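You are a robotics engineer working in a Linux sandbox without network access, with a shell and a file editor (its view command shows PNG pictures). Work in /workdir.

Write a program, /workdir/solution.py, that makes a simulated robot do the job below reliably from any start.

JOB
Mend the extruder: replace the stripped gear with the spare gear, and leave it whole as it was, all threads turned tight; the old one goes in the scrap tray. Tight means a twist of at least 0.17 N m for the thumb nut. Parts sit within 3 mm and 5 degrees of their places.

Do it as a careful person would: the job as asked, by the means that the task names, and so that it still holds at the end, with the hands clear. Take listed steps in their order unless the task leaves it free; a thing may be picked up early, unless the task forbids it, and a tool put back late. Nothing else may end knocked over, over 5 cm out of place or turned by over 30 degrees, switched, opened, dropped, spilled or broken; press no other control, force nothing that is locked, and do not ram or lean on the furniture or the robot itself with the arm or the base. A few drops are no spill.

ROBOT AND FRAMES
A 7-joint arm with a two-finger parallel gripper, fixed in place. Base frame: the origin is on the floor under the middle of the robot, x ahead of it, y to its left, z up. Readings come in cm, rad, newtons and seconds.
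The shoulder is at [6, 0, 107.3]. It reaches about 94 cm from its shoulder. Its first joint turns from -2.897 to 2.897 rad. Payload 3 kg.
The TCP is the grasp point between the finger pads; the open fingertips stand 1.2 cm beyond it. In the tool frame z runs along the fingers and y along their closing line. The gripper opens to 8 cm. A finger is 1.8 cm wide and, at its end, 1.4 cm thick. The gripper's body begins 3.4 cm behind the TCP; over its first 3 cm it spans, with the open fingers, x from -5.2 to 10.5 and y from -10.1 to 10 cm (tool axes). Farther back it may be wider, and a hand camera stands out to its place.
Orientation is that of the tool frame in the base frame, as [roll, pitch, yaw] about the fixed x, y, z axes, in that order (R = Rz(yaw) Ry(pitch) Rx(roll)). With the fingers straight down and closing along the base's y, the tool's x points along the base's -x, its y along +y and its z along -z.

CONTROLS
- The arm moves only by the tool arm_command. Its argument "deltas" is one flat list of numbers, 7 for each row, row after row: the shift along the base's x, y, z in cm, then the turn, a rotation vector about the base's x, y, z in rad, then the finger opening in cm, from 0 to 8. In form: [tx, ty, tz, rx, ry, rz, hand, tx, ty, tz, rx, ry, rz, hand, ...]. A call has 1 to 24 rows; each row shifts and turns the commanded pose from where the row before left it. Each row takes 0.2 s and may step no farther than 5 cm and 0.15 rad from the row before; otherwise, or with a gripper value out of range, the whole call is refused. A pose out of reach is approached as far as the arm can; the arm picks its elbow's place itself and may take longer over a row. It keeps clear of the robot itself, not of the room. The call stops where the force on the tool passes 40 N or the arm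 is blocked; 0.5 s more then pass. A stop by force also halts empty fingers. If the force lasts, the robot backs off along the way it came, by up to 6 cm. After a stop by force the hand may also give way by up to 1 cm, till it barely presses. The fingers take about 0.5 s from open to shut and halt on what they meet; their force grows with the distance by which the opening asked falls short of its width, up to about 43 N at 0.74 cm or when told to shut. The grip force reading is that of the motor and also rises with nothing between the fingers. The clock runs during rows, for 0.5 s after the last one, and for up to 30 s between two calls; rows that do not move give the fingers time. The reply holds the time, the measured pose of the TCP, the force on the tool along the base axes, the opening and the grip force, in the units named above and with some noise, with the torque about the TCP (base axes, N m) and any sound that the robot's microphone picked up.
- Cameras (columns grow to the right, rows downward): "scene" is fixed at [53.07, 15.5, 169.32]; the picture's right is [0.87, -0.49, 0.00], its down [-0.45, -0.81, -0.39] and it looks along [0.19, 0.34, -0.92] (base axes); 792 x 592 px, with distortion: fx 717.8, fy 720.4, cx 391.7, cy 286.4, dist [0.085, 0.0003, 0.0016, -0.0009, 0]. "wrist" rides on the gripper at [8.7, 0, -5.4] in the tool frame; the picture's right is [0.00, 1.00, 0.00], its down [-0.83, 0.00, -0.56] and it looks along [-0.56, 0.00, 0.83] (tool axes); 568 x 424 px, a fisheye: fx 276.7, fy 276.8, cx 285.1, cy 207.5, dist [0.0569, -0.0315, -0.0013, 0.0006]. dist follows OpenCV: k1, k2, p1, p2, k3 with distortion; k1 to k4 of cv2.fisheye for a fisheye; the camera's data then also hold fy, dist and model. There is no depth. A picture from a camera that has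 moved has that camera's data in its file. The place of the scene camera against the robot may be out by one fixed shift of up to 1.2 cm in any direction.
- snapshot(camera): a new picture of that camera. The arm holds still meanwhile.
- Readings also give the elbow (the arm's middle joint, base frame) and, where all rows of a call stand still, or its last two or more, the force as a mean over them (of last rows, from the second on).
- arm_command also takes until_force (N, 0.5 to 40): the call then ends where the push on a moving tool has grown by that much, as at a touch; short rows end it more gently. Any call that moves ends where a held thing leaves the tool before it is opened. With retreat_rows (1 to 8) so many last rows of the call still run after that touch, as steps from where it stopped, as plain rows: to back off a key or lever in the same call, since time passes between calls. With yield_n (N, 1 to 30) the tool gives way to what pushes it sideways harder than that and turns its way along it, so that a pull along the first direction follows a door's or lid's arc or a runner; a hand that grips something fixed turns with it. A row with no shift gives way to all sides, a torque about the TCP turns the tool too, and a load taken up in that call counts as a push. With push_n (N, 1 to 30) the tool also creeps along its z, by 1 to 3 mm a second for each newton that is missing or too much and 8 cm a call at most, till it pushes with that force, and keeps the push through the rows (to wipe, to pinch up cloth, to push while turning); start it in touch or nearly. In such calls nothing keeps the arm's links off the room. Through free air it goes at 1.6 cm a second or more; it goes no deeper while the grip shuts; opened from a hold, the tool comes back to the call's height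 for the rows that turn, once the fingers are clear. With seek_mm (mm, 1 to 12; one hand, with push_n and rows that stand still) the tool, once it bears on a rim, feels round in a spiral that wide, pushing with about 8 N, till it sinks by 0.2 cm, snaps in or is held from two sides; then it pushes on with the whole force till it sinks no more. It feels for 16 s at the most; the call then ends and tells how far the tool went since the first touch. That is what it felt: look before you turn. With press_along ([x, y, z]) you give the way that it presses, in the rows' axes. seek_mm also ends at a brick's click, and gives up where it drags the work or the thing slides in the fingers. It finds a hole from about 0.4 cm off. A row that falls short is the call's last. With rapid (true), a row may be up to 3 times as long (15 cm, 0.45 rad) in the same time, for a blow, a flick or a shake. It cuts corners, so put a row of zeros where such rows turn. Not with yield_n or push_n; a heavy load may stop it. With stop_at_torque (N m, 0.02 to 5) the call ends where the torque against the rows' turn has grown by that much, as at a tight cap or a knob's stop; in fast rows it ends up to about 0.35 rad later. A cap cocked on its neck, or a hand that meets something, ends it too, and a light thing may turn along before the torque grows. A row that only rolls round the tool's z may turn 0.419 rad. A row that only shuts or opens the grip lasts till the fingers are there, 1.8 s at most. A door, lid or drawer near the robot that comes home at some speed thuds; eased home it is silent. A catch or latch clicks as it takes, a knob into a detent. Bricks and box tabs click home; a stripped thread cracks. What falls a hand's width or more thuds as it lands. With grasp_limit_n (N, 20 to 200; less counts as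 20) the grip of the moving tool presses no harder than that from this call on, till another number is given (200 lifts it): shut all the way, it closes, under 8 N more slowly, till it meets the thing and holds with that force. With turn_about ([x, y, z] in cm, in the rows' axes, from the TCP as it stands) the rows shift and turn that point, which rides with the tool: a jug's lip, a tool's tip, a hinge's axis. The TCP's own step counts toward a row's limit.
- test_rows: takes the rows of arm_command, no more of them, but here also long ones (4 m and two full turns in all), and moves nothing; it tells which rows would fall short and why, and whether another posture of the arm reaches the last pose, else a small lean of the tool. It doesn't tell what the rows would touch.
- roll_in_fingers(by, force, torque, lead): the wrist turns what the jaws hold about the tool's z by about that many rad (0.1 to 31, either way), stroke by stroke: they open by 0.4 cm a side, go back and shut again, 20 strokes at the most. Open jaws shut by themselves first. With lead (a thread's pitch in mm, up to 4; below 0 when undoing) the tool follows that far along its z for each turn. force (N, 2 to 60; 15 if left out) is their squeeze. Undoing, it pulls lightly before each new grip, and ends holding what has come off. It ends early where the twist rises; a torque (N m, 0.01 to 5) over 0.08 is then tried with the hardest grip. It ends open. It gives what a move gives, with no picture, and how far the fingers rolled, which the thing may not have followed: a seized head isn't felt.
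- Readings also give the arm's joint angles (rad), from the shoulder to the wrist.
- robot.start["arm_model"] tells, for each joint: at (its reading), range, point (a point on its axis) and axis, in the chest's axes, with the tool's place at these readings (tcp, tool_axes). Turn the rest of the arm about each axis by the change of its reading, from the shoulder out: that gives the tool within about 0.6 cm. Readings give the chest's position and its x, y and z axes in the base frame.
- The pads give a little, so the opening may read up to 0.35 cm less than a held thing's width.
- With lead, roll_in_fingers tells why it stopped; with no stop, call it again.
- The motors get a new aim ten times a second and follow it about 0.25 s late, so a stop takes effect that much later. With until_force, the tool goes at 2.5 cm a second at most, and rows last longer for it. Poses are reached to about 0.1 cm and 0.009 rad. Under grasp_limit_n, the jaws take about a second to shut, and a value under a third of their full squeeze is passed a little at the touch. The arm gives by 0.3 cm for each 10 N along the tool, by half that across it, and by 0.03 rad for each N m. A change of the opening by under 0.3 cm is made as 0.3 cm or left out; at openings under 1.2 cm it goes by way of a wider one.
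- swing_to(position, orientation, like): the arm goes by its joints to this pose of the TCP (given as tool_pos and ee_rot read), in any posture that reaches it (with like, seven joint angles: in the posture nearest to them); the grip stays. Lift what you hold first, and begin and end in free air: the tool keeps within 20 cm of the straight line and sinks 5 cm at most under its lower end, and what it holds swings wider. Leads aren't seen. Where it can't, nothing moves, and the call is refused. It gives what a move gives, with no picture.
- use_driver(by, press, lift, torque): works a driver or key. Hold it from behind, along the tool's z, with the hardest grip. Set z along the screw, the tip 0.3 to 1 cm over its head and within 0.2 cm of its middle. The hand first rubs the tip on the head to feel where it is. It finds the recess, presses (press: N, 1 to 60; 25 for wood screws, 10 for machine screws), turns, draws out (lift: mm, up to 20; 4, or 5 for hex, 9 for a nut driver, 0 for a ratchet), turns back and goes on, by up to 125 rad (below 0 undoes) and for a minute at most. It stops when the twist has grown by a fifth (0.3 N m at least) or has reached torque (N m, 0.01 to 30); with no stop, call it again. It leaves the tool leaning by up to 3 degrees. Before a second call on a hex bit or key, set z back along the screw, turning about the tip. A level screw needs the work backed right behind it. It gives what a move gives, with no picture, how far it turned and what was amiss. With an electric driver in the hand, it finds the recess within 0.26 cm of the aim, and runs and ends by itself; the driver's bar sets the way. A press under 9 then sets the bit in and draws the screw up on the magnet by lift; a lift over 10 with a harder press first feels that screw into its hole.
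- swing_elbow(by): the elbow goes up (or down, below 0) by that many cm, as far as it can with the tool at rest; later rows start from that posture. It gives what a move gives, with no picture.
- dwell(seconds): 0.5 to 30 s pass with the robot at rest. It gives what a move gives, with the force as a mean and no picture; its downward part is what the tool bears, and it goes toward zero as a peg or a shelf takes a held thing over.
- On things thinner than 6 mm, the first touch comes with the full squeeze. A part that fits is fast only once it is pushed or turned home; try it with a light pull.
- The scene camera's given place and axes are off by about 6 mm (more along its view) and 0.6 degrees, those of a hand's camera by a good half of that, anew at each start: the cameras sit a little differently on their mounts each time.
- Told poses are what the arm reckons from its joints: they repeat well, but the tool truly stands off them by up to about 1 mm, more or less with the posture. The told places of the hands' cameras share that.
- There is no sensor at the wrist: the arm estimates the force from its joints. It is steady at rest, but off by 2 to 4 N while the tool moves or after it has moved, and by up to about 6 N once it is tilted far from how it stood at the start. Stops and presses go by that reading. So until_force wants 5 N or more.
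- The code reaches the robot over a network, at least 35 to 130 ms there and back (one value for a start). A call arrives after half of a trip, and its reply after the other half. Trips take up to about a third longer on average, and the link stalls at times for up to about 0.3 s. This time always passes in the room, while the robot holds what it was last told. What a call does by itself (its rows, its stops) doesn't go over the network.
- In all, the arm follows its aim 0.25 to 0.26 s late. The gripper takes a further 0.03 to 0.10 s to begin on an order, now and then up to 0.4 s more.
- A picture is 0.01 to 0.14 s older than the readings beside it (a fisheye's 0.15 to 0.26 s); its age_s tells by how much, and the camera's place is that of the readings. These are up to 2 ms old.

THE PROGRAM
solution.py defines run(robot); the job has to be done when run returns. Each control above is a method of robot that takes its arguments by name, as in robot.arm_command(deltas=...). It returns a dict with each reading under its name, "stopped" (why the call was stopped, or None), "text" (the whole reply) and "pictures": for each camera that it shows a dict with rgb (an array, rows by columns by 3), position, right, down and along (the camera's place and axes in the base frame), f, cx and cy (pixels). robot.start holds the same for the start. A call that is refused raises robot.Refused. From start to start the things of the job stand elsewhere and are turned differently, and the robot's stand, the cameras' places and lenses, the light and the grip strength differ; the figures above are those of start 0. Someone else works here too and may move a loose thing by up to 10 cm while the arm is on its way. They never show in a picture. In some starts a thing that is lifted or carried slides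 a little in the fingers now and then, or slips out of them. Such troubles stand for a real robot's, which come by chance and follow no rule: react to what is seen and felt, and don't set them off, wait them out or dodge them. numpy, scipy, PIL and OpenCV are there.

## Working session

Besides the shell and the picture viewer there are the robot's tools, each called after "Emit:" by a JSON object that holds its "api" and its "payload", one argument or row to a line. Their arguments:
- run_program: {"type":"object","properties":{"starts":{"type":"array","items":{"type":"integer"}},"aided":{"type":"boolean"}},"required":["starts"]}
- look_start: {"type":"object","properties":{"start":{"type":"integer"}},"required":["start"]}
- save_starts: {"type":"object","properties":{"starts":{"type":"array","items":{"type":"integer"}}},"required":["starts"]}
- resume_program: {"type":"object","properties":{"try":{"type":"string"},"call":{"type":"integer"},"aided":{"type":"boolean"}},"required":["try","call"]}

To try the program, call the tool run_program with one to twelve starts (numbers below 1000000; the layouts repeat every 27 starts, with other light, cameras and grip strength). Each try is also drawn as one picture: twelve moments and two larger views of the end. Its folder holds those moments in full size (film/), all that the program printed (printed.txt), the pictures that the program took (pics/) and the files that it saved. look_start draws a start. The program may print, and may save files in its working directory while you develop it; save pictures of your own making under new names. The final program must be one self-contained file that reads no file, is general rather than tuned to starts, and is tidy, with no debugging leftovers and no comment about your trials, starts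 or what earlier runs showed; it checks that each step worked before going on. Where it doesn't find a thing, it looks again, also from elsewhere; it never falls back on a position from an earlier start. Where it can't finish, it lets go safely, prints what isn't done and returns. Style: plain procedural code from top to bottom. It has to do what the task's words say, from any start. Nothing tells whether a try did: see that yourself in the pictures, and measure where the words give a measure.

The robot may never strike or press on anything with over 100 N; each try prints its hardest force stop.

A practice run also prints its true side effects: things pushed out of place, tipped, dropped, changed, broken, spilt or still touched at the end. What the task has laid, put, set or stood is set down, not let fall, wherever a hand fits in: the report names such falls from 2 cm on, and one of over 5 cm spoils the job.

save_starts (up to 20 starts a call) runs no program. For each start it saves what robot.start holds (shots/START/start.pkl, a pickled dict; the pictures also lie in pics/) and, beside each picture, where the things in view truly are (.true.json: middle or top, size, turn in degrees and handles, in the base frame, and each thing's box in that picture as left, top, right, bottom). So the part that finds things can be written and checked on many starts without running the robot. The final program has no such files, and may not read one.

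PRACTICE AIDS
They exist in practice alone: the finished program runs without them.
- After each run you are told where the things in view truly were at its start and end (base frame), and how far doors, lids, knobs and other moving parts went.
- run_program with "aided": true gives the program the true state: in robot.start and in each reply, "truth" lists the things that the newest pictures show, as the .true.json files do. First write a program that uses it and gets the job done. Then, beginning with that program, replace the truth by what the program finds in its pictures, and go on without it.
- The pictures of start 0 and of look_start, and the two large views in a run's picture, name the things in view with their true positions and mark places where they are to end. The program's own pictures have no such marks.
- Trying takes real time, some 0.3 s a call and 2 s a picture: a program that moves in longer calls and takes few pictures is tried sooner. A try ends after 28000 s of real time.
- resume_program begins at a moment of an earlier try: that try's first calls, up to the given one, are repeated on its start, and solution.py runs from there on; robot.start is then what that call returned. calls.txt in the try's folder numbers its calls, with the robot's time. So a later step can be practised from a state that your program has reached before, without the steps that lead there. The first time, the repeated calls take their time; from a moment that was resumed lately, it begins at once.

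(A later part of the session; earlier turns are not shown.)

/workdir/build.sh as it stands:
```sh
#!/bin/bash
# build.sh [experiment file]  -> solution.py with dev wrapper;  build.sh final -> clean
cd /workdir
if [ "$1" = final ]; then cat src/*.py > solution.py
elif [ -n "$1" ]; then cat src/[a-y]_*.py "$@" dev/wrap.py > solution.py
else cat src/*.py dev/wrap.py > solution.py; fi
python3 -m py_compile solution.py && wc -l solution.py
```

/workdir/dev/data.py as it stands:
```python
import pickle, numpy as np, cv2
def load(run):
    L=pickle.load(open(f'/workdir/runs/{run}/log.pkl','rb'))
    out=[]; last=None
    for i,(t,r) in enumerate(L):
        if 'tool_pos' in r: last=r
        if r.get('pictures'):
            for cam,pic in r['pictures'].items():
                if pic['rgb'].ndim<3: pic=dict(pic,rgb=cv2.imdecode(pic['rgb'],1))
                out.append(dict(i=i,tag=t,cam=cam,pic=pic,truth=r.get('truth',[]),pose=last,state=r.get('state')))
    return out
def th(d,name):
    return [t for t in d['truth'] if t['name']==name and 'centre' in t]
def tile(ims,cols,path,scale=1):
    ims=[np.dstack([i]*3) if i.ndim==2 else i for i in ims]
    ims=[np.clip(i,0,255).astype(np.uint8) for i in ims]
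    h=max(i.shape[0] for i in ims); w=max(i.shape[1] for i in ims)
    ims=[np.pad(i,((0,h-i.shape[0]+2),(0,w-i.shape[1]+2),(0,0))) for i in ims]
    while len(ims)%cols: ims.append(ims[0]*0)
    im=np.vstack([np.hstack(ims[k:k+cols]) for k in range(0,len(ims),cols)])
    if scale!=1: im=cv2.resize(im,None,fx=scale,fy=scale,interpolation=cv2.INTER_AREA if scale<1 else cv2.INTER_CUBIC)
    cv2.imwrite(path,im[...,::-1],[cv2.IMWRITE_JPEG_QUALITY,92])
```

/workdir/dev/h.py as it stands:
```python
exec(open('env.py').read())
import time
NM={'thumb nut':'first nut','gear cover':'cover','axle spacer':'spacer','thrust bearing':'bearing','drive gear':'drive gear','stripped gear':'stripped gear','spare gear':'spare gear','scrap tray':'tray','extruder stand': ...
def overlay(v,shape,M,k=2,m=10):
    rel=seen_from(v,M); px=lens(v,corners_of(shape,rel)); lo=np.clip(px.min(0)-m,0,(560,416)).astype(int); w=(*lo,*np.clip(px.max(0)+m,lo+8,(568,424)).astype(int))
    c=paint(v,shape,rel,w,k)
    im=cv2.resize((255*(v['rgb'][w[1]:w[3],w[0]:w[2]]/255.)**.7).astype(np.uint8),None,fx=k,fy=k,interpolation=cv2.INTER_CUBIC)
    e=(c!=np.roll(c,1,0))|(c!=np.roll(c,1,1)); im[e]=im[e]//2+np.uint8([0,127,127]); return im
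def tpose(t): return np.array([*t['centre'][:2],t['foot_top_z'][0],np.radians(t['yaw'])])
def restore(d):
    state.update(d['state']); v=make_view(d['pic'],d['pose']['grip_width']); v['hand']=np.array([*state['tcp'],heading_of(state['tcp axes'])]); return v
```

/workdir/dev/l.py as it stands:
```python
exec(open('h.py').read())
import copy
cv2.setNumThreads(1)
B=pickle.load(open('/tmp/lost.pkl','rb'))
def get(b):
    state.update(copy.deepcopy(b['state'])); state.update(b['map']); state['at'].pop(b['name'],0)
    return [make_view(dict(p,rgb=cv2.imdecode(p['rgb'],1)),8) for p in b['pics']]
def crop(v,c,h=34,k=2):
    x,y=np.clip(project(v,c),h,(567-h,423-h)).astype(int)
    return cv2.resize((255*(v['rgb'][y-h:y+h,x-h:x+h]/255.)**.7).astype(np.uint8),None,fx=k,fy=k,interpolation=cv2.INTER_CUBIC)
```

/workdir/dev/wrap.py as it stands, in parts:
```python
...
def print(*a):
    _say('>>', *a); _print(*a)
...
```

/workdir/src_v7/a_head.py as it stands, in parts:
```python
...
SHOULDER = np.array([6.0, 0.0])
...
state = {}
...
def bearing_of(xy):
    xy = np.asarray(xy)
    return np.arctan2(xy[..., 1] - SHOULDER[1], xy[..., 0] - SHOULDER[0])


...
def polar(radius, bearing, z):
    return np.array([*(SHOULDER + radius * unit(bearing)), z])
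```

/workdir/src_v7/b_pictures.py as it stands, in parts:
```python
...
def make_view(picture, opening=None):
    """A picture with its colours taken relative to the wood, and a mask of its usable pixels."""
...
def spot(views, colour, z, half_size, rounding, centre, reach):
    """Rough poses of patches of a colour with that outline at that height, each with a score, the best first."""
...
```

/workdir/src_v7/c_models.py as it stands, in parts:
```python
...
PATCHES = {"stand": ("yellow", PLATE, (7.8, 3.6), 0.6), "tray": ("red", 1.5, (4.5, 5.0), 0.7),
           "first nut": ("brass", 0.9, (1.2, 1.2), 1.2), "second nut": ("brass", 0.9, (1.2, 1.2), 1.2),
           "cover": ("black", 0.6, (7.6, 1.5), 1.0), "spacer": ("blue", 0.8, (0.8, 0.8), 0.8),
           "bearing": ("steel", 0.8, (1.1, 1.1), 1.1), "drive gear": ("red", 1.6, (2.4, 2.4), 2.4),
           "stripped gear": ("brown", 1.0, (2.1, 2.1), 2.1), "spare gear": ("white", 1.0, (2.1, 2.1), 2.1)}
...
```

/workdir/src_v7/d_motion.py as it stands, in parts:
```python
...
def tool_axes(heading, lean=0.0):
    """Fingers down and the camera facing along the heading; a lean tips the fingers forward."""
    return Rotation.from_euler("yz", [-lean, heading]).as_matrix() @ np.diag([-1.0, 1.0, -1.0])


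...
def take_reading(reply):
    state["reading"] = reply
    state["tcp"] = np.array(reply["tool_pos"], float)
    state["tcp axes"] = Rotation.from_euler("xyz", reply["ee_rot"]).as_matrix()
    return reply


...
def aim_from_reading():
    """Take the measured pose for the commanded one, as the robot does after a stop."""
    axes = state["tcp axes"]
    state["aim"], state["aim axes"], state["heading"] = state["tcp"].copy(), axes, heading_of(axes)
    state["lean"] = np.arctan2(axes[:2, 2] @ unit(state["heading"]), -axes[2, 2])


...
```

```bash
cd /workdir && python3 - <<'E'
import pickle, numpy as np
np.set_printoptions(precision=2, suppress=True, linewidth=200)
L=pickle.load(open('runs/018_start110/log.pkl','rb'))
for n,r in L[:4]:
    print(n, r['tool_pos'], r['ee_rot'], r['joint angles'], r['elbow'], r.get('call'))
E
cat runs/018_start110/calls.txt | head -8 | cut -c1-400
python3 - <<'E'
import pickle, glob, numpy as np
for f in sorted(glob.glob('/workdir/shots/*/start.pkl'), key=lambda s:int(s.split('/')[-2])):
    r=pickle.load(open(f,'rb')); print(f.split('/')[-2], r['tool_pos'], r['ee_rot'], r['joint angles'], r['elbow'])
E
```

```text
start [-18.92, 36.39, 110.65] [-3.14, -0.002, 3.141] [0.969, -0.726, 1.0, 2.307, 0.613, 1.333, 1.665] [-9.69, -10.59, 133.9] None
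get_ready/get_to_know_bench/unfold [-5.84, 40.68, 109.0] [-3.14, 0.002, 2.845] [0.089, -1.658, 0.983, 2.292, 1.222, 2.065, 1.173] [-26.4, 4.0, 109.08] ('arm_command', {'deltas': [3.69, 1.21, -0.47, 0.002, -0.0, -0.084, 8.0, 3.69, 1.22, -0.46, -0.0, -0.0, -0.085, 8.0, 3.7, 1.21, -0.47, -0.0, 0.0, -0.084, 8.0, 3.69, 1.22, -0.46, -0.0, 0.0, -0.084, 8.0, 3.69, 1.21, -0.47, -0.0, 0.0, -0.084, 8.0, 3.69, 1.22, -0.46, -0.0, 0.0, -0.085, 8.0, 3.7, 1.21, -0.47, -0.0, 0.0, -0.084, 8.0, 3.69, 1.22, -0.46, -0.0, 0.0, -0.084, 8.0, 3.69, 1.21, -0.47, -0.0, 0.0, -0.085, 8.0, 3.69, 1.22, -0.46, -0.0, 0.0, -0.084, 8.0]})
get_ready/get_to_know_bench/unfold/move [-5.86, 40.67, 109.0] [-3.14, 0.004, 2.847] [0.089, -1.658, 0.983, 2.292, 1.22, 2.063, 1.171] [-26.4, 4.0, 109.08] ('arm_command', {'deltas': [1.83, 0.6, -0.23, 0.002, -0.0, 0.125, 8.0, 1.84, 0.61, -0.23, -0.0, -0.0, 0.125, 8.0, 1.83, 0.6, -0.23, -0.0, -0.0, 0.125, 8.0, 1.84, 0.61, -0.23, -0.0, -0.001, 0.125, 8.0, 1.83, 0.6, -0.23, -0.0, 0.0, 0.125, 8.0, 1.83, 0.61, -0.23, -0.0, 0.0, 0.125, 8.0, 1.84, 0.6, -0.24, -0.0, 0.0, 0.125, 8.0, 1.83, 0.61, -0.23, -0.0, 0.0, 0.125, 8.0, 1.84, 0.6, -0.23, -0.001, 0.0, 0.125, 8.0, 1.83, 0.6, -0.23, 0.0, 0.0, 0.125, 8.0, 1.84, 0.61, -0.23, 0.0, 0.0, 0.125, 8.0, 1.83, 0.6, -0.23, 0.0, 0.0, 0.125, 8.0, 1.83, 0.61, -0.23, 0.0, 0.0, 0.125, 8.0]})
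get_ready/recover/feel_to [-5.86, 40.67, 109.0] [-3.14, 0.004, 2.847] [0.089, -1.658, 0.983, 2.292, 1.22, 2.063, 1.171] [-26.4, 4.0, 109.08] ('arm_command', {'deltas': [0.0, 0.0, 0.0, 0.002, -0.0, 0.0, 8.0], 'until_force': 15})
1 3.8 s arm_command
2 4.8 s arm_command
3 5.6 s arm_command
4 7.2 s arm_command
5 8.2 s arm_command
6 9.0 s arm_command
7 10.6 s arm_command
8 11.6 s arm_command
0 [34.41, 37.82, 104.82] [3.141, 0.0, 3.14] [0.908, -0.195, 0.019, 2.353, 0.003, 0.986, 0.925] [7.09, 1.58, 139.92]
1 [34.44, 44.13, 108.56] [-3.141, 0.0, 3.142] [0.993, -0.079, 0.005, 2.122, 0.0, 1.096, 0.998] [9.11, 4.91, 139.39]
2 [-20.79, 35.46, 103.25] [-3.141, -0.002, 3.14] [1.009, -0.632, 1.122, 2.426, 0.637, 1.115, 1.728] [-8.69, -9.39, 134.91]
3 [13.53, 38.37, 111.07] [3.142, 0.0, -3.142] [1.374, -0.513, 0.003, 2.478, 0.002, 1.176, 1.375] [4.3, -8.21, 138.89]
4 [37.57, 40.56, 113.53] [-3.142, 0.0, -3.14] [0.887, -0.141, 0.021, 2.065, 0.003, 1.218, 0.906] [8.19, 2.99, 139.71]
5 [39.57, 30.29, 103.64] [-3.14, 0.0, -3.142] [0.733, -0.244, 0.002, 2.435, 0.0, 0.951, 0.735] [6.3, 0.3, 140.01]
6 [7.98, 54.86, 103.57] [3.142, 0.0, -3.14] [1.517, 0.04, 0.019, 2.114, -0.002, 0.988, 1.534] [6.42, 9.49, 138.49]
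7 [33.64, 43.72, 105.65] [-3.141, -0.002, 3.141] [0.993, -0.073, 0.014, 2.194, 0.002, 1.023, 1.005] [9.1, 5.0, 139.41]
8 [14.87, 51.73, 106.08] [3.142, 0.0, -3.14] [1.388, -0.056, 0.014, 2.164, 0.0, 1.033, 1.4] [7.1, 6.41, 139.31]
9 [38.92, 12.97, 106.38] [3.142, 0.0, -3.14] [0.44, -0.604, -0.061, 2.667, -0.04, 1.079, 0.407] [-3.9, -5.21, 138.01]
10 [44.52, 30.59, 106.96] [3.141, 0.0, 3.14] [0.672, -0.162, 0.0, 2.26, 0.0, 1.045, 0.672] [8.4, 1.9, 139.8]
11 [39.99, 27.46, 106.18] [3.141, 0.0, 3.141] [0.644, -0.321, 0.033, 2.442, 0.012, 1.021, 0.668] [4.1, -1.1, 139.9]
12 [23.21, 31.05, 103.69] [-3.14, 0.0, -3.14] [1.061, -0.565, 0.003, 2.712, 0.002, 0.997, 1.061] [1.09, -8.7, 138.39]
13 [40.41, 7.27, 109.28] [3.14, 0.0, 3.14] [0.197, -0.637, 0.009, 2.615, 0.007, 1.162, 0.202] [-5.89, -2.32, 137.59]
14 [42.51, 8.8, 103.98] [3.14, 0.0, 3.14] [0.223, -0.497, 0.012, 2.653, 0.009, 0.986, 0.23] [-1.72, -1.61, 139.02]
15 [27.8, 39.76, 113.16] [3.141, 0.0, -3.14] [1.265, -0.332, -0.176, 2.262, -0.061, 1.206, 1.119] [6.58, -2.9, 139.81]
16 [15.88, 51.67, 104.34] [3.141, 0.0, -3.14] [1.365, -0.035, 0.016, 2.187, 0.002, 0.99, 1.381] [7.31, 7.0, 139.21]
17 [49.15, 8.66, 104.77] [3.142, -0.002, -3.141] [0.195, -0.295, 0.003, 2.454, 0.002, 0.984, 0.197] [4.7, -0.2, 139.91]
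18 [40.84, 37.45, 105.42] [3.141, 0.0, -3.141] [0.82, -0.089, 0.0, 2.218, 0.0, 1.012, 0.822] [9.71, 4.0, 139.51]
19 [9.66, 54.17, 104.49] [3.138, -0.002, -3.14] [1.508, 0.01, -0.005, 2.128, 0.002, 1.002, 1.501] [6.6, 8.59, 138.79]
20 [20.42, 47.9, 107.95] [-3.141, -0.002, 3.14] [1.274, -0.147, 0.003, 2.217, 0.002, 1.072, 1.278] [6.99, 3.4, 139.79]
21 [16.71, 46.94, 111.8] [-3.142, 0.0, -3.14] [1.342, -0.232, 0.005, 2.206, 0.0, 1.168, 1.346] [6.08, 0.81, 139.99]
22 [40.74, 35.34, 105.55] [-3.14, 0.0, 3.14] [0.796, -0.136, -0.002, 2.269, -0.002, 1.011, 0.796] [8.7, 2.81, 139.68]
23 [6.71, 41.83, 104.95] [3.141, 0.0, 3.141] [1.227, -0.384, 0.314, 2.515, 0.138, 0.998, 1.443] [2.1, -3.5, 139.5]
24 [37.15, 30.81, 109.03] [3.141, 0.004, -3.14] [0.778, -0.347, 0.003, 2.389, -0.002, 1.098, 0.78] [3.91, -2.12, 139.79]
25 [47.3, 10.91, 105.35] [-3.14, 0.002, 3.142] [-0.007, -0.354, 0.253, 2.484, 0.101, 1.004, 0.176] [2.49, 2.09, 139.69]
26 [36.55, 33.1, 111.96] [3.14, 0.0, -3.142] [0.817, -0.328, 0.009, 2.297, 0.003, 1.173, 0.824] [4.3, -1.72, 139.89]
27 [33.79, 44.6, 108.33] [3.141, 0.0, 3.141] [1.011, -0.073, 0.003, 2.124, 0.0, 1.091, 1.014] [9.11, 4.99, 139.41]
28 [11.0, 40.5, 102.98] [3.141, -0.002, 3.142] [1.314, -0.375, 0.131, 2.576, 0.059, 0.941, 1.401] [4.0, -3.59, 139.71]
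29 [-12.93, 46.76, 107.93] [-3.141, 0.0, 3.142] [1.431, -0.154, 0.504, 2.201, 0.084, 1.077, 1.89] [2.4, 2.91, 139.59]
30 [4.44, 50.54, 110.92] [3.14, -0.002, 3.138] [1.03, -0.18, 0.539, 2.145, 0.103, 1.152, 1.525] [3.0, 3.3, 139.7]
31 [38.6, 14.0, 110.98] [-3.141, 0.0, 3.141] [0.374, -0.637, 0.028, 2.571, 0.017, 1.208, 0.389] [-5.41, -4.2, 137.6]
32 [38.92, -12.99, 113.18] [3.139, 0.0, 3.142] [-0.328, -0.649, -0.04, 2.522, -0.024, 1.269, -0.353] [-6.0, 3.7, 137.49]
33 [5.11, 40.5, 109.58] [-3.142, 0.002, -3.141] [1.127, -0.501, 0.419, 2.464, 0.215, 1.15, 1.41] [-0.68, -6.3, 138.59]
34 [46.36, -2.66, 106.87] [-3.141, 0.001, -3.14] [-0.03, -0.435, -0.035, 2.524, -0.017, 1.051, -0.054] [0.21, -0.09, 139.4]
35 [36.94, 39.4, 106.17] [3.141, 0.0, 3.142] [0.888, -0.127, 0.016, 2.241, 0.002, 1.028, 0.902] [8.5, 3.3, 139.69]
36 [47.43, 10.29, 103.57] [3.141, 0.0, -3.137] [0.227, -0.321, 0.016, 2.512, 0.005, 0.951, 0.234] [3.9, -0.4, 139.88]
37 [9.1, 50.7, 105.18] [3.141, 0.0, -3.14] [1.311, -0.098, 0.194, 2.234, 0.023, 1.004, 1.491] [5.69, 5.19, 139.52]
38 [12.4, 38.62, 110.98] [-3.141, 0.002, -3.14] [1.363, -0.511, 0.038, 2.478, 0.019, 1.175, 1.388] [4.01, -7.99, 138.91]
39 [31.82, 42.72, 110.84] [3.141, 0.0, -3.14] [1.014, -0.171, 0.014, 2.166, 0.002, 1.147, 1.025] [7.3, 2.39, 139.79]
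```

View /workdir/runs/018_start117/film.png

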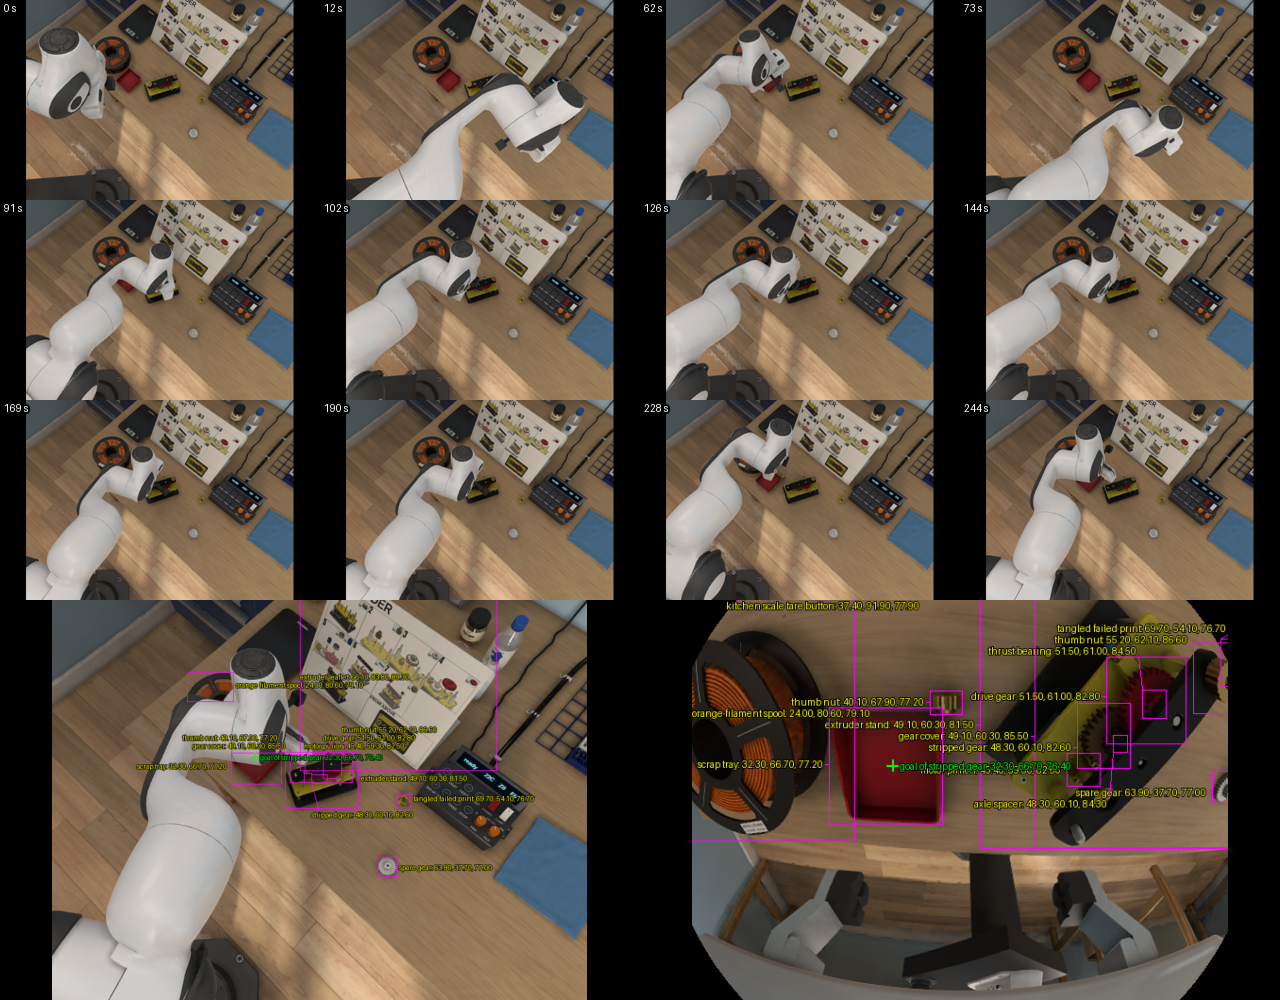

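```bash
cd /workdir && sed -n 24,32p runs/018_start122/trace.txt | cut -c1-200; python3 - <<'E'
import pickle, numpy as np
np.set_printoptions(precision=2, suppress=True, linewidth=200)
L=pickle.load(open('runs/018_start122/log.pkl','rb'))
for i in range(187,194):
    n,r=L[i]; c=r['call']; d=np.array(c[1].get('deltas',[0]*7)).reshape(-1,7)
    print(i,n, r['tool_pos'], r['ft_force'], r['grip_width'], len(d), d[:,:3].sum(0), {k:v for k,v in c[1].items() if k!='deltas'})
import glob
# forces at the end of every table touch
F=[]
for f in glob.glob('runs/018_*/log.pkl')+glob.glob('runs/016_*/log.pkl'):
    L=pickle.load(open(f,'rb'))
    for n,r in L:
        if n.endswith('feel_for_table/feel_to') and r['call'][1]['until_force']==5: F.append((r['ft_force'][2], bool(r['stopped'])))
F=np.array(F); print(len(F), F[:,1].mean(), np.percentile(F[:,0],[0,10,50,90,99,100]))
E
ls /tmp/lost.pkl; cat dev/t15.py dev/env.py dev/mkl.py
```

```text
171 378s sight cover OK z 83 share 0.88 [66.31 44.23 76.    4.71] err [ 0.03 -0.01] yaw 0.1 tilt 0.0
171 378s done park cover  [66.21 44.13 83.4 ] 
176 384s sight stand OK z 91 share 0.68 [56.17 59.17 76.    5.33] err [-0.06 -0.05] yaw 0.1 tilt 0.0
183 397s done take_off spacer  [55.7  59.79 91.02] 
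183 397s parking spacer (array([39.7, 52.8, 77.4]), '2.09 lean 0.00')
191 412s !! park:spacer/feel_for_table/feel_to stopped in row 8: the force on the tool passed its limit at 40 N (the readings are from after the stop); the commanded pose is now the measured one {}
191 414s touch park:spacer/feel_for_table goal 77.16 [39.69 52.82 77.43] [-0.9, -0.6, -0.2]
194 417s sight spacer OK z 83 share 0.61 [39.73 52.89 76.    5.24] err [ 0.07 -0.07] yaw 0.0 tilt 0.0
194 417s done park spacer  [39.73 52.8  83.44] 
187 park:spacer/travel/feel_to [39.74, 52.81, 83.46] [-1.4, -0.6, -0.3] 1.33 16 [ 0.   0.  -7.6] {'until_force': 8.0}
188 park:spacer/travel/settle/move [39.74, 52.79, 83.43] [-1.4, -0.6, -0.4] 1.33 3 [0. 0. 0.] {}
189 park:spacer/travel/settle/move [39.74, 52.8, 83.44] [-1.3, -0.6, -0.4] 1.33 3 [-0.02  0.03 -0.03] {}
190 park:spacer/feel_for_table/feel_to [39.74, 52.82, 78.57] [-1.0, -0.5, -0.6] 1.33 10 [ 0.   0.  -4.8] {'until_force': 8.0}
191 park:spacer/feel_for_table/feel_to [39.69, 52.82, 77.43] [-0.9, -0.6, -0.2] 1.33 8 [ 0.    0.   -1.44] {'until_force': 5}
192 park:spacer/let_go/set_grip [39.69, 52.83, 77.43] [-0.9, -0.6, -0.2] 3.02 1 [0. 0. 0.] {'grasp_limit_n': 25}
193 park:spacer/move [39.73, 52.8, 83.44] [-2.5, -1.0, -1.5] 3.02 6 [0. 0. 6.] {}
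139 0.7913669064748201 [-1.2  -0.3   1.2   3.32  5.59  7.2 ]
/tmp/lost.pkl
exec(open('l.py').read())
sel=[int(x) for x in sys.argv[2:]]
for k,b in [(k,b) for k,b in enumerate(B) if not sel or k in sel][int(sys.argv[1])::2]:
    t=b['true']
    if not t or t['centre'][2]>89: continue
    n=b['name']; d=np.linalg.norm(t['centre'][:2]-b['at'][:2]); state['held']=None
    V=get(b); state['fitted'].pop(n,0); state['held']=None; state['heading']=0.; state['lean']=0.
    if np.linalg.norm(t['centre'][:2]-seat_of(n)[:2])<.5: continue
    t0=time.time(); M=make_out(V,n,b['at']); s=state['at']['stand']; w=turned(t['centre'][:2]-s[:2],-s[3])
    head='%d %s w%s z%.1f tilt %d d%.0f'%(k,n.replace('first ','').replace('second ',''),w.round(0),t['centre'][2],t['tilt'],d)
    if M is None: print(head,'NONE',flush=True); continue
    c=(M@(*widest_of(n)[0],1))[:3]; t1=time.time(); clear_map(n,upright_pose(M)); p=None
    for lv,(tl,mg) in enumerate(((np.inf, 0.4), (7, 0.4), (7, -0.6), (2, -0.6))):
        p=plan_salvage(n,M,free_room(n,headroom=0,tallest=tl),mg)
        if p: break
    print(head,'| %.0f'%np.degrees(np.arccos(M[2,2])),'e%.1f'%np.linalg.norm((c-t['centre'])[:2]),'|',('lean %.2f op %.1f z %.1f level %d'%(p[2],p[3],p[0][2]-c[2],lv)) if p else 'NOPLAN','%.0f+%.0fs'%(t1-t0,time.time()-t1),flush=True)
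import glob,sys
sys.path.insert(0,'/workdir/dev')
from data import *
for f in sorted(glob.glob('/workdir/src/[a-y]_*.py')): exec(compile(open(f).read(),f,'exec'),globals())
state['mount']=np.zeros(6)
state['camera place']=np.array([8.67,0,-5.34]); state['camera axes']=np.array([[0,1,0],[-.8268,0,-.5625],[-.5625,0,.8268]])
np.set_printoptions(precision=2,suppress=True,linewidth=200)
exec(open('h.py').read())
import re
RN={v:k for k,v in NM.items()}; RN['second nut']='thumb nut'
B=[]
for run in sys.argv[1:]:
    tr=open(f'/workdir/runs/{run}/trace.txt').read()
    L=pickle.load(open(f'/workdir/runs/{run}/log.pkl','rb'))
    D=load(run); first=[d for d in D if 'get_to_know' in d['tag']][-10:]
    st=[d for d in D if d['tag'].startswith('find')][0]['state']; state.update(st); state['at']=dict(st['at'])
    map_bench([make_view(d['pic'],8) for d in first],st['at']['stand']); MAP=dict(grid=state['grid'],heights=state['heights'])
    for m in re.finditer(r'^(\d+) \d+s LOST (\D+) (\S+) (\S+) (\S+)',tr,re.M):
        i=int(m[1]); n=m[2]; at=np.array([float(x) for x in m.groups()[2:]])
        P=[r for t,r in L[i:i+12] if r.get('pictures') and 'look_round' in t][:4]
        st=P[0]['state']; T={}
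        for r in P:
            for q in r['truth']:
                if 'centre' in q: T[q['name'],tuple(q['centre'])]=q
        C=[q for (k,_),q in T.items() if k==RN[n]]
        if 'nut' in n:
            other='second nut' if n=='first nut' else 'first nut'; state.update(st)
            o=seat_of(other)[:2] if other in st['fitted'] else st['at'].get(other,seat_of(other))[:2]
            C=[q for q in sorted(C,key=lambda q:-np.linalg.norm(q['centre'][:2]-o)) if np.linalg.norm(q['centre'][:2]-o)>1.5]
        B.append(dict(run=run,i=i,name=n,at=at,pics=[r['pictures']['wrist'] for r in P],state=st,map=MAP,true=C[0] if C else None,all=list(T.values())))
pickle.dump(B,open('/tmp/lost.pkl','wb')); print(len(B)); print([b['true'] for b in B if b['true'] and b['true']['tilt']>20][0])
```

Emit:
{"api": "save_starts", "payload": {
  "starts": [110,137,164,191,218,245,272,299,326,353,138,165,192,141,168,195,158,185,212,239]
}}

```text
shots/110: start.pkl, pics/000_scene.true.json, pics/000_wrist.true.json
shots/137: start.pkl, pics/000_scene.true.json, pics/000_wrist.true.json
shots/164: start.pkl, pics/000_scene.true.json, pics/000_wrist.true.json
shots/191: start.pkl, pics/000_scene.true.json, pics/000_wrist.true.json
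shots/218: start.pkl, pics/000_scene.true.json, pics/000_wrist.true.json
shots/245: start.pkl, pics/000_scene.true.json, pics/000_wrist.true.json
shots/272: start.pkl, pics/000_scene.true.json, pics/000_wrist.true.json
shots/299: start.pkl, pics/000_scene.true.json, pics/000_wrist.true.json
shots/326: start.pkl, pics/000_scene.true.json, pics/000_wrist.true.json
shots/353: start.pkl, pics/000_scene.true.json, pics/000_wrist.true.json
shots/138: start.pkl, pics/000_scene.true.json, pics/000_wrist.true.json
shots/165: start.pkl, pics/000_scene.true.json, pics/000_wrist.true.json
shots/192: start.pkl, pics/000_scene.true.json, pics/000_wrist.true.json
shots/141: start.pkl, pics/000_scene.true.json, pics/000_wrist.true.json
shots/168: start.pkl, pics/000_scene.true.json, pics/000_wrist.true.json
shots/195: start.pkl, pics/000_scene.true.json, pics/000_wrist.true.json
shots/158: start.pkl, pics/000_scene.true.json, pics/000_wrist.true.json
shots/185: start.pkl, pics/000_scene.true.json, pics/000_wrist.true.json
shots/212: start.pkl, pics/000_scene.true.json, pics/000_wrist.true.json
shots/239: start.pkl, pics/000_scene.true.json, pics/000_wrist.true.json
```

```bash
cd /workdir && python3 - <<'E'
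import pickle, glob, numpy as np
for f in sorted(glob.glob('/workdir/shots/*/start.pkl'), key=lambda s:int(s.split('/')[-2])):
    n=int(f.split('/')[-2])
    if n<100: continue
    r=pickle.load(open(f,'rb')); p=r['tool_pos']; print(n, p, '%.2f %.0f'%(np.arctan2(p[1],p[0]-6), np.hypot(p[1],p[0]-6)), r['joint angles'])
print([ (j['range']) for j in r['arm_model']['joints']] if 'joints' in r['arm_model'] else r['arm_model'])
E
cat > dev/e13.py <<'E'

def run(robot):
    state.clear()
    state.update(robot=robot, mount=np.zeros(6), opening=8.0, held=None, fallen=None, edge=None, at={})
    take_reading(robot.start); aim_from_reading()
    camera = robot.start["pictures"]["wrist"]
    state["camera place"] = (np.array(camera["position"]) - state["tcp"]) @ state["tcp axes"]
    state["camera axes"] = np.array([camera["right"], camera["down"], camera["along"]]) @ state["tcp axes"]
    scene = make_view(robot.start["pictures"]["scene"])
    b = ([bearing_of(pose) for pose, _ in spot([scene], *PATCHES["stand"], SHOULDER, 100)[:1]] + [0.8])[0]
    for bearing in (bearing_of(state["tcp"]), b):
        try:
            r = robot.swing_to(position=polar(50, bearing, 106).tolist(), orientation=Rotation.from_matrix(tool_axes(bearing)).as_euler("xyz").tolist(), like=[float(bearing), 0, 0, 2.1, 0, 1.0, 0])
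            print('%.2f' % bearing, r['joint angles'], r['stopped'], r['time_s'])
        except robot.Refused as e:
            print('%.2f' % bearing, 'refused', e)
E
./build.sh dev/e13.py
```

```text
110 [-18.92, 36.39, 110.65] 2.17 44 [0.969, -0.726, 1.0, 2.307, 0.613, 1.333, 1.665]
137 [1.63, 40.15, 111.66] 1.68 40 [1.121, -0.541, 0.483, 2.424, 0.26, 1.216, 1.454]
138 [9.66, 36.8, 108.09] 1.47 37 [1.332, -0.569, 0.126, 2.594, 0.082, 1.112, 1.407]
141 [34.74, 43.16, 103.25] 0.98 52 [0.97, -0.044, 0.014, 2.225, 0.0, 0.96, 0.983]
158 [44.7, 33.0, 107.42] 0.71 51 [0.698, -0.117, 0.009, 2.197, 0.002, 1.059, 0.707]
164 [20.17, 38.52, 109.29] 1.22 41 [1.199, -0.436, 0.016, 2.461, 0.009, 1.119, 1.211]
165 [40.04, 31.35, 107.63] 0.74 46 [0.716, -0.257, 0.026, 2.339, 0.009, 1.059, 0.737]
168 [34.26, 33.43, 111.2] 0.87 44 [0.841, -0.365, 0.024, 2.347, 0.009, 1.157, 0.86]
185 [33.86, 40.49, 110.63] 0.97 49 [0.944, -0.194, 0.023, 2.196, 0.005, 1.14, 0.963]
191 [34.69, 33.9, 106.58] 0.87 44 [0.866, -0.304, 0.002, 2.414, 0.0, 1.031, 0.869]
192 [43.12, 13.53, 107.3] 0.35 40 [0.349, -0.468, 0.0, 2.539, 0.0, 1.072, 0.349]
195 [23.34, 41.49, 103.36] 1.17 45 [1.161, -0.248, 0.014, 2.447, 0.005, 0.941, 1.171]
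212 [3.88, 46.0, 108.02] 1.62 46 [1.052, -0.311, 0.529, 2.337, 0.176, 1.082, 1.475]
218 [-19.33, 36.2, 109.33] 2.18 44 [0.925, -0.777, 1.049, 2.325, 0.675, 1.335, 1.632]
239 [39.91, 20.21, 109.51] 0.54 39 [0.531, -0.489, 0.007, 2.499, 0.0, 1.134, 0.534]
245 [40.79, 26.18, 103.78] 0.65 44 [0.646, -0.297, -0.002, 2.484, 0.002, 0.956, 0.644]
272 [7.41, 48.61, 113.45] 1.54 49 [1.126, -0.244, 0.384, 2.155, 0.096, 1.215, 1.464]
299 [-3.66, 39.88, 107.25] 1.81 41 [1.248, -0.482, 0.518, 2.492, 0.262, 1.091, 1.593]
326 [-7.08, 40.42, 105.9] 1.88 42 [1.44, -0.391, 0.419, 2.478, 0.182, 1.03, 1.738]
353 [35.21, 39.89, 108.91] 0.94 49 [0.929, -0.173, 0.009, 2.218, 0.002, 1.094, 0.937]
{'at': [0.92921, -0.17279, 0.00908, 2.21901, 0.00175, 1.09502, 0.93724], 'range': [[-2.86234, 2.86234], [-1.72788, 1.72788], [-2.86234, 2.86234], [0.10472, 3.03687], [-2.86234, 2.86234], [-0.57596, 3.12414], [-3.64774, 2.07694]], 'point': [[6.0, 0.0, 0.0], [6.0, 0.0, 0.0], [2.75, -4.35, 31.13], [7.55, 2.2, 32.55], [29.99, 32.77, 22.3], [29.99, 32.77, 22.3], [35.2, 39.87, 11.6]], 'axis': [[0.0, 0.0, 1.0], [-0.8011, 0.5985, 0.0], [-0.1029, -0.1377, 0.9851], [-0.8064, 0.5913, -0.0016], [0.5263, 0.7165, -0.4578], [-0.8059, 0.592, 0.0001], [0.0001, 0.0003, -1.0]], 'slides': [False, False, False, False, False, False, False], 'tcp': [35.2, 39.87, 1.6], 'tool_axes': [[-1.0, 0.0, -0.0001], [0.0, 1.0, 0.0003], [0.0001, 0.0003, -1.0]]}
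1549 solution.py
```

Emit:
{"api": "run_program", "payload": {
  "starts": [110,218,299,326,137,32]
}}

```text
start 110: the program ran to its end; ended at 1 s after 2 calls; force stops 0; side effects: none; picture: runs/020_start110/film.png
truly, at the start (base frame, cm): extruder stand middle [24.3, 75.0, 81.5], turned -40.0 degrees; motor pinion middle [21.4, 77.5, 82.5], turned -40.0 degrees; spare gear middle [13.1, 60.0, 77.0], turned 175.0 degrees; drive gear middle [26.2, 73.3, 82.8], turned -40.0 degrees; gear cover middle [24.3, 75.0, 85.5], turned -40.0 degrees; thumb nut middle [19.4, 79.1, 86.6], turned -40.0 degrees; thumb nut middle [29.1, 70.8, 86.6], turned -40.0 degrees; stripped gear middle [23.7, 75.5, 82.6], turned -40.0 degrees; scrap tray top [0.7, 77.1, 76.4], turned -45.0 degrees
truly, at the end (base frame, cm): extruder stand middle [24.3, 75.0, 81.5], turned -40.0 degrees; motor pinion middle [21.4, 77.5, 82.5], turned -40.0 degrees; spare gear middle [13.1, 60.0, 77.0], turned 175.0 degrees; drive gear middle [26.2, 73.3, 82.8], turned -40.0 degrees; gear cover middle [24.3, 75.0, 85.5], turned -40.0 degrees; thumb nut middle [19.4, 79.1, 86.6], turned -40.0 degrees; thumb nut middle [29.1, 70.8, 86.6], turned -40.0 degrees; stripped gear middle [23.7, 75.5, 82.6], turned -40.0 degrees; scrap tray top [0.7, 77.1, 76.4], turned -45.0 degrees
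2.17 refused it found no way there; nothing moved
1.33 refused it found no way there; nothing moved
real 2 cpu 1 sim 0 calls 1

start 218: the program ran to its end; ended at 1 s after 2 calls; force stops 0; side effects: none; picture: runs/020_start218/film.png
truly, at the start (base frame, cm): extruder stand middle [24.3, 75.0, 81.5], turned -40.0 degrees; motor pinion middle [21.4, 77.5, 82.5], turned -40.0 degrees; spare gear middle [13.1, 60.0, 77.0], turned 175.0 degrees; drive gear middle [26.2, 73.3, 82.8], turned -40.0 degrees; gear cover middle [24.3, 75.0, 85.5], turned -40.0 degrees; thumb nut middle [19.4, 79.1, 86.6], turned -40.0 degrees; thumb nut middle [29.1, 70.8, 86.6], turned -40.0 degrees; stripped gear middle [23.7, 75.5, 82.6], turned -40.0 degrees; scrap tray top [0.7, 77.1, 76.4], turned -45.0 degrees
truly, at the end (base frame, cm): extruder stand middle [24.3, 75.0, 81.5], turned -40.0 degrees; motor pinion middle [21.4, 77.5, 82.5], turned -40.0 degrees; spare gear middle [13.1, 60.0, 77.0], turned 175.0 degrees; drive gear middle [26.2, 73.3, 82.8], turned -40.0 degrees; gear cover middle [24.3, 75.0, 85.5], turned -40.0 degrees; thumb nut middle [19.4, 79.1, 86.6], turned -40.0 degrees; thumb nut middle [29.1, 70.8, 86.6], turned -40.0 degrees; stripped gear middle [23.7, 75.5, 82.6], turned -40.0 degrees; scrap tray top [0.7, 77.1, 76.4], turned -45.0 degrees
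2.18 refused it found no way there; nothing moved
1.33 refused it found no way there; nothing moved
real 3 cpu 1 sim 0 calls 1

start 299: the program ran to its end; ended at 6 s after 2 calls; force stops 0; side effects: none; picture: runs/020_start299/film.png
truly, at the start (base frame, cm): extruder stand middle [24.3, 75.0, 81.5], turned -40.0 degrees; motor pinion middle [21.4, 77.5, 82.5], turned -40.0 degrees; spare gear middle [13.1, 60.0, 77.0], turned 175.0 degrees; drive gear middle [26.2, 73.3, 82.8], turned -40.0 degrees; axle spacer middle [23.7, 75.5, 84.3], turned -40.0 degrees; thrust bearing middle [26.2, 73.3, 84.5], turned -40.0 degrees; gear cover middle [24.3, 75.0, 85.5], turned -40.0 degrees; thumb nut middle [19.4, 79.1, 86.6], turned -40.0 degrees; thumb nut middle [29.1, 70.8, 86.6], turned -40.0 degrees; stripped gear middle [23.7, 75.5, 82.6], turned -40.0 degrees; scrap tray top [0.7, 77.1, 76.4], turned -45.0 degrees
truly, at the end (base frame, cm): extruder stand middle [24.3, 75.0, 81.5], turned -40.0 degrees; motor pinion middle [21.4, 77.5, 82.5], turned -40.0 degrees; spare gear middle [13.1, 60.0, 77.0], turned 175.0 degrees; drive gear middle [26.2, 73.3, 82.8], turned -40.0 degrees; gear cover middle [24.3, 75.0, 85.5], turned -40.0 degrees; thumb nut middle [19.4, 79.1, 86.6], turned -40.0 degrees; thumb nut middle [29.1, 70.8, 86.6], turned -40.0 degrees; stripped gear middle [23.7, 75.5, 82.6], turned -40.0 degrees; scrap tray top [0.7, 77.1, 76.4], turned -45.0 degrees; tangled failed print middle [37.8, 64.7, 76.7], turned -45.0 degrees; bed up button middle [45.1, 66.9, 81.2], slid to -0.0 (shut 0.0, open 0.2); bed down button middle [47.3, 64.7, 81.2], slid to -0.0 (shut 0.0, open 0.2); motors free button middle [49.6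, 62.4, 81.2], slid to -0.0 (shut 0.0, open 0.2); stop button middle [51.8, 60.2, 81.2], slid to -0.0 (shut 0.0, open 0.2); scrap tray middle [0.7, 77.1, 77.2], turned -45.0 degrees; fan dial middle [53.9, 57.3, 81.8], turned to -60.0 degrees (shut -60.0, open 60.0)
truly, parts that move: bed up button slides from 0 (shut) to 2 (open) mm: -0 at the start, -0 to -0 on the way, -0 at the end; bed down button slides from 0 (shut) to 2 (open) mm: -0 at the start, -0 to -0 on the way, -0 at the end; motors free button slides from 0 (shut) to 2 (open) mm: -0 at the start, -0 to -0 on the way, -0 at the end; stop button slides from 0 (shut) to 2 (open) mm: -0 at the start, -0 to -0 on the way, -0 at the end; fan dial turns from -60 (shut) to 60 (open) degrees: -60 at the start, -60 to -60 on the way, -60 at the end
1.81 [1.726, -0.129, 0.079, 2.251, 0.016, 1.016, -0.016] None 3.6
1.34 [1.332, -0.129, 0.009, 2.25, 0.002, 1.018, 0.002] None 5.9
real 4 cpu 1 sim 0 calls 3

start 326: the program ran to its end; ended at 6 s after 2 calls; force stops 0; side effects: none; picture: runs/020_start326/film.png
truly, at the start (base frame, cm): extruder stand middle [24.3, 75.0, 81.5], turned -40.0 degrees; motor pinion middle [21.4, 77.5, 82.5], turned -40.0 degrees; spare gear middle [13.1, 60.0, 77.0], turned 175.0 degrees; drive gear middle [26.2, 73.3, 82.8], turned -40.0 degrees; axle spacer middle [23.7, 75.5, 84.3], turned -40.0 degrees; thrust bearing middle [26.2, 73.3, 84.5], turned -40.0 degrees; gear cover middle [24.3, 75.0, 85.5], turned -40.0 degrees; thumb nut middle [19.4, 79.1, 86.6], turned -40.0 degrees; thumb nut middle [29.1, 70.8, 86.6], turned -40.0 degrees; stripped gear middle [23.7, 75.5, 82.6], turned -40.0 degrees; scrap tray top [0.7, 77.1, 76.4],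 turned -45.0 degrees
truly, at the end (base frame, cm): extruder stand middle [24.3, 75.0, 81.5], turned -40.0 degrees; motor pinion middle [21.4, 77.5, 82.5], turned -40.0 degrees; spare gear middle [13.1, 60.0, 77.0], turned 175.0 degrees; drive gear middle [26.2, 73.3, 82.8], turned -40.0 degrees; gear cover middle [24.3, 75.0, 85.5], turned -40.0 degrees; thumb nut middle [19.4, 79.1, 86.6], turned -40.0 degrees; thumb nut middle [29.1, 70.8, 86.6], turned -40.0 degrees; stripped gear middle [23.7, 75.5, 82.6], turned -40.0 degrees; scrap tray top [0.7, 77.1, 76.4], turned -45.0 degrees; tangled failed print middle [37.8, 64.7, 76.7], turned -45.0 degrees; bed up button middle [45.1, 66.9, 81.2], slid to -0.0 (shut 0.0, open 0.2); bed down button middle [47.3, 64.7, 81.2], slid to -0.0 (shut 0.0, open 0.2); motors free button middle [49.6, 62.4, 81.2], slid to -0.0 (shut 0.0, open 0.2); stop button middle [51.8, 60.2, 81.2], slid to -0.0 (shut 0.0, open 0.2); fan dial middle [53.9, 57.3, 81.8], turned to -60.0 degrees (shut -60.0, open 60.0); scrap tray middle [0.7, 77.1, 77.2], turned -45.0 degrees
truly, parts that move: bed up button slides from 0 (shut) to 2 (open) mm: -0 at the start, -0 to -0 on the way, -0 at the end; bed down button slides from 0 (shut) to 2 (open) mm: -0 at the start, -0 to -0 on the way, -0 at the end; motors free button slides from 0 (shut) to 2 (open) mm: -0 at the start, -0 to -0 on the way, -0 at the end; stop button slides from 0 (shut) to 2 (open) mm: -0 at the start, -0 to -0 on the way, -0 at the end; fan dial turns from -60 (shut) to 60 (open) degrees: -60 at the start, -60 to -60 on the way, -60 at the end
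1.88 [1.738, -0.129, 0.141, 2.248, 0.021, 1.023, -0.014] None 3.9
1.33 [1.293, -0.129, 0.031, 2.25, 0.005, 1.019, -0.009] None 6.4
real 5 cpu 1 sim 0 calls 3

start 137: the program ran to its end; ended at 5 s after 2 calls; force stops 0; side effects: none; picture: runs/020_start137/film.png
truly, at the start (base frame, cm): extruder stand middle [24.2, 75.0, 81.5], turned -40.0 degrees; motor pinion middle [21.3, 77.5, 82.5], turned -40.0 degrees; spare gear middle [13.1, 60.0, 77.0], turned 175.0 degrees; drive gear middle [26.2, 73.4, 82.8], turned -40.0 degrees; gear cover middle [24.2, 75.0, 85.5], turned -40.0 degrees; thumb nut middle [19.4, 79.1, 86.6], turned -40.0 degrees; thumb nut middle [29.1, 70.9, 86.6], turned -40.0 degrees; stripped gear middle [23.6, 75.5, 82.6], turned -40.0 degrees; scrap tray top [0.7, 77.1, 76.4], turned -45.0 degrees
truly, at the end (base frame, cm): extruder stand middle [24.2, 75.0, 81.5], turned -40.0 degrees; motor pinion middle [21.3, 77.5, 82.5], turned -40.0 degrees; spare gear middle [13.1, 60.0, 77.0], turned 175.0 degrees; drive gear middle [26.2, 73.4, 82.8], turned -40.0 degrees; gear cover middle [24.2, 75.0, 85.5], turned -40.0 degrees; thumb nut middle [19.4, 79.1, 86.6], turned -40.0 degrees; thumb nut middle [29.1, 70.9, 86.6], turned -40.0 degrees; stripped gear middle [23.6, 75.5, 82.6], turned -40.0 degrees; scrap tray top [0.7, 77.1, 76.4], turned -45.0 degrees; tangled failed print middle [37.8, 64.7, 76.7], turned -45.0 degrees; bed up button middle [45.1, 66.9, 81.2], slid to -0.0 (shut 0.0, open 0.2); bed down button middle [47.3, 64.7, 81.2], slid to -0.0 (shut 0.0, open 0.2); motors free button middle [49.5, 62.5, 81.2], slid to -0.0 (shut 0.0, open 0.2); stop button middle [51.8, 60.2, 81.2], slid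 to -0.0 (shut 0.0, open 0.2); fan dial middle [53.9, 57.3, 81.8], turned to -60.0 degrees (shut -60.0, open 60.0); scrap tray middle [0.7, 77.1, 77.2], turned -45.0 degrees
truly, parts that move: bed up button slides from 0 (shut) to 2 (open) mm: -0 at the start, -0 to -0 on the way, -0 at the end; bed down button slides from 0 (shut) to 2 (open) mm: -0 at the start, -0 to -0 on the way, -0 at the end; motors free button slides from 0 (shut) to 2 (open) mm: -0 at the start, -0 to -0 on the way, -0 at the end; stop button slides from 0 (shut) to 2 (open) mm: -0 at the start, -0 to -0 on the way, -0 at the end; fan dial turns from -60 (shut) to 60 (open) degrees: -60 at the start, -60 to -60 on the way, -60 at the end
1.68 [1.583, -0.127, 0.093, 2.244, 0.014, 1.028, -0.012] None 3.5
1.33 [1.372, -0.126, -0.042, 2.244, -0.003, 1.028, 0.0] None 4.8
real 4 cpu 1 sim 0 calls 3

start 32: the program ran to its end; ended at 5 s after 2 calls; force stops 0; side effects: none; picture: runs/020_start32/film.png
truly, at the start (base frame, cm): extruder stand middle [74.1, 30.4, 81.5], turned -115.0 degrees; motor pinion middle [75.7, 33.9, 82.5], turned -115.0 degrees; spare gear middle [56.7, 28.1, 77.0], turned 148.0 degrees; drive gear middle [73.0, 28.1, 82.8], turned -115.0 degrees; gear cover middle [74.1, 30.4, 85.5], turned -115.0 degrees; thumb nut middle [76.9, 36.2, 86.6], turned -115.0 degrees; thumb nut middle [71.4, 24.6, 86.6], turned -115.0 degrees; stripped gear middle [74.4, 31.1, 82.6], turned -115.0 degrees; scrap tray top [60.0, 49.0, 76.4], turned -90.0 degrees
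truly, at the end (base frame, cm): extruder stand middle [74.1, 30.4, 81.5], turned -115.0 degrees; motor pinion middle [75.7, 33.9, 82.5], turned -115.0 degrees; spare gear middle [56.7, 28.1, 77.0], turned 148.0 degrees; drive gear middle [73.0, 28.1, 82.8], turned -115.0 degrees; gear cover middle [74.1, 30.4, 85.5], turned -115.0 degrees; thumb nut middle [76.9, 36.2, 86.6], turned -115.0 degrees; thumb nut middle [71.4, 24.6, 86.6], turned -115.0 degrees; stripped gear middle [74.4, 31.1, 82.6], turned -115.0 degrees; scrap tray top [60.0, 49.0, 76.4], turned -90.0 degrees; tangled failed print middle [77.5, 14.0, 76.7], turned -90.0 degrees; scrap tray middle [60.0, 49.0, 77.2], turned -90.0 degrees; bed up button middle [84.2, 10.4, 81.2], slid to -0.0 (shut 0.0, open 0.2); bed down button middle [84.2, 7.3, 81.2], slid to -0.0 (shut 0.0, open 0.2); motors free button middle [84.2, 4.1, 81.2], slid to -0.0 (shut 0.0, open 0.2)
truly, parts that move: file dial turns from -30 (shut) to 30 (open) degrees: -30 at the start, -30 to -30 on the way, -30 at the end; fan dial turns from -60 (shut) to 60 (open) degrees: -60 at the start, -60 to -60 on the way, -60 at the end; stop button slides from 0 (shut) to 2 (open) mm: -0 at the start, -0 to -0 on the way, -0 at the end; bed up button slides from 0 (shut) to 2 (open) mm: -0 at the start, -0 to -0 on the way, -0 at the end; bed down button slides from 0 (shut) to 2 (open) mm: -0 at the start, -0 to -0 on the way, -0 at the end; motors free button slides from 0 (shut) to 2 (open) mm: -0 at the start, -0 to -0 on the way, -0 at the end
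-0.38 [-0.379, -0.126, 0.002, 2.244, 0.003, 1.028, 0.0] None 2.4
0.43 [0.36, -0.129, 0.07, 2.25, 0.01, 1.021, -0.005] None 4.5
real 3 cpu 1 sim 0 calls 3
```

```bash
cd /workdir && python3 - <<'E'
s=open('dev/e13.py').read()
a,b=s.split('    for bearing in (')
a+='''    r = robot.swing_elbow(by=15); print(r['joint angles'], r['elbow'], r['stopped'], r['time_s'], r['text'][:200] if r['joint angles'][2] > .4 else '')
'''
open('dev/e13.py','w').write(a+'    for bearing in ('+b)
E
./build.sh dev/e13.py
```

```text
1550 solution.py
```

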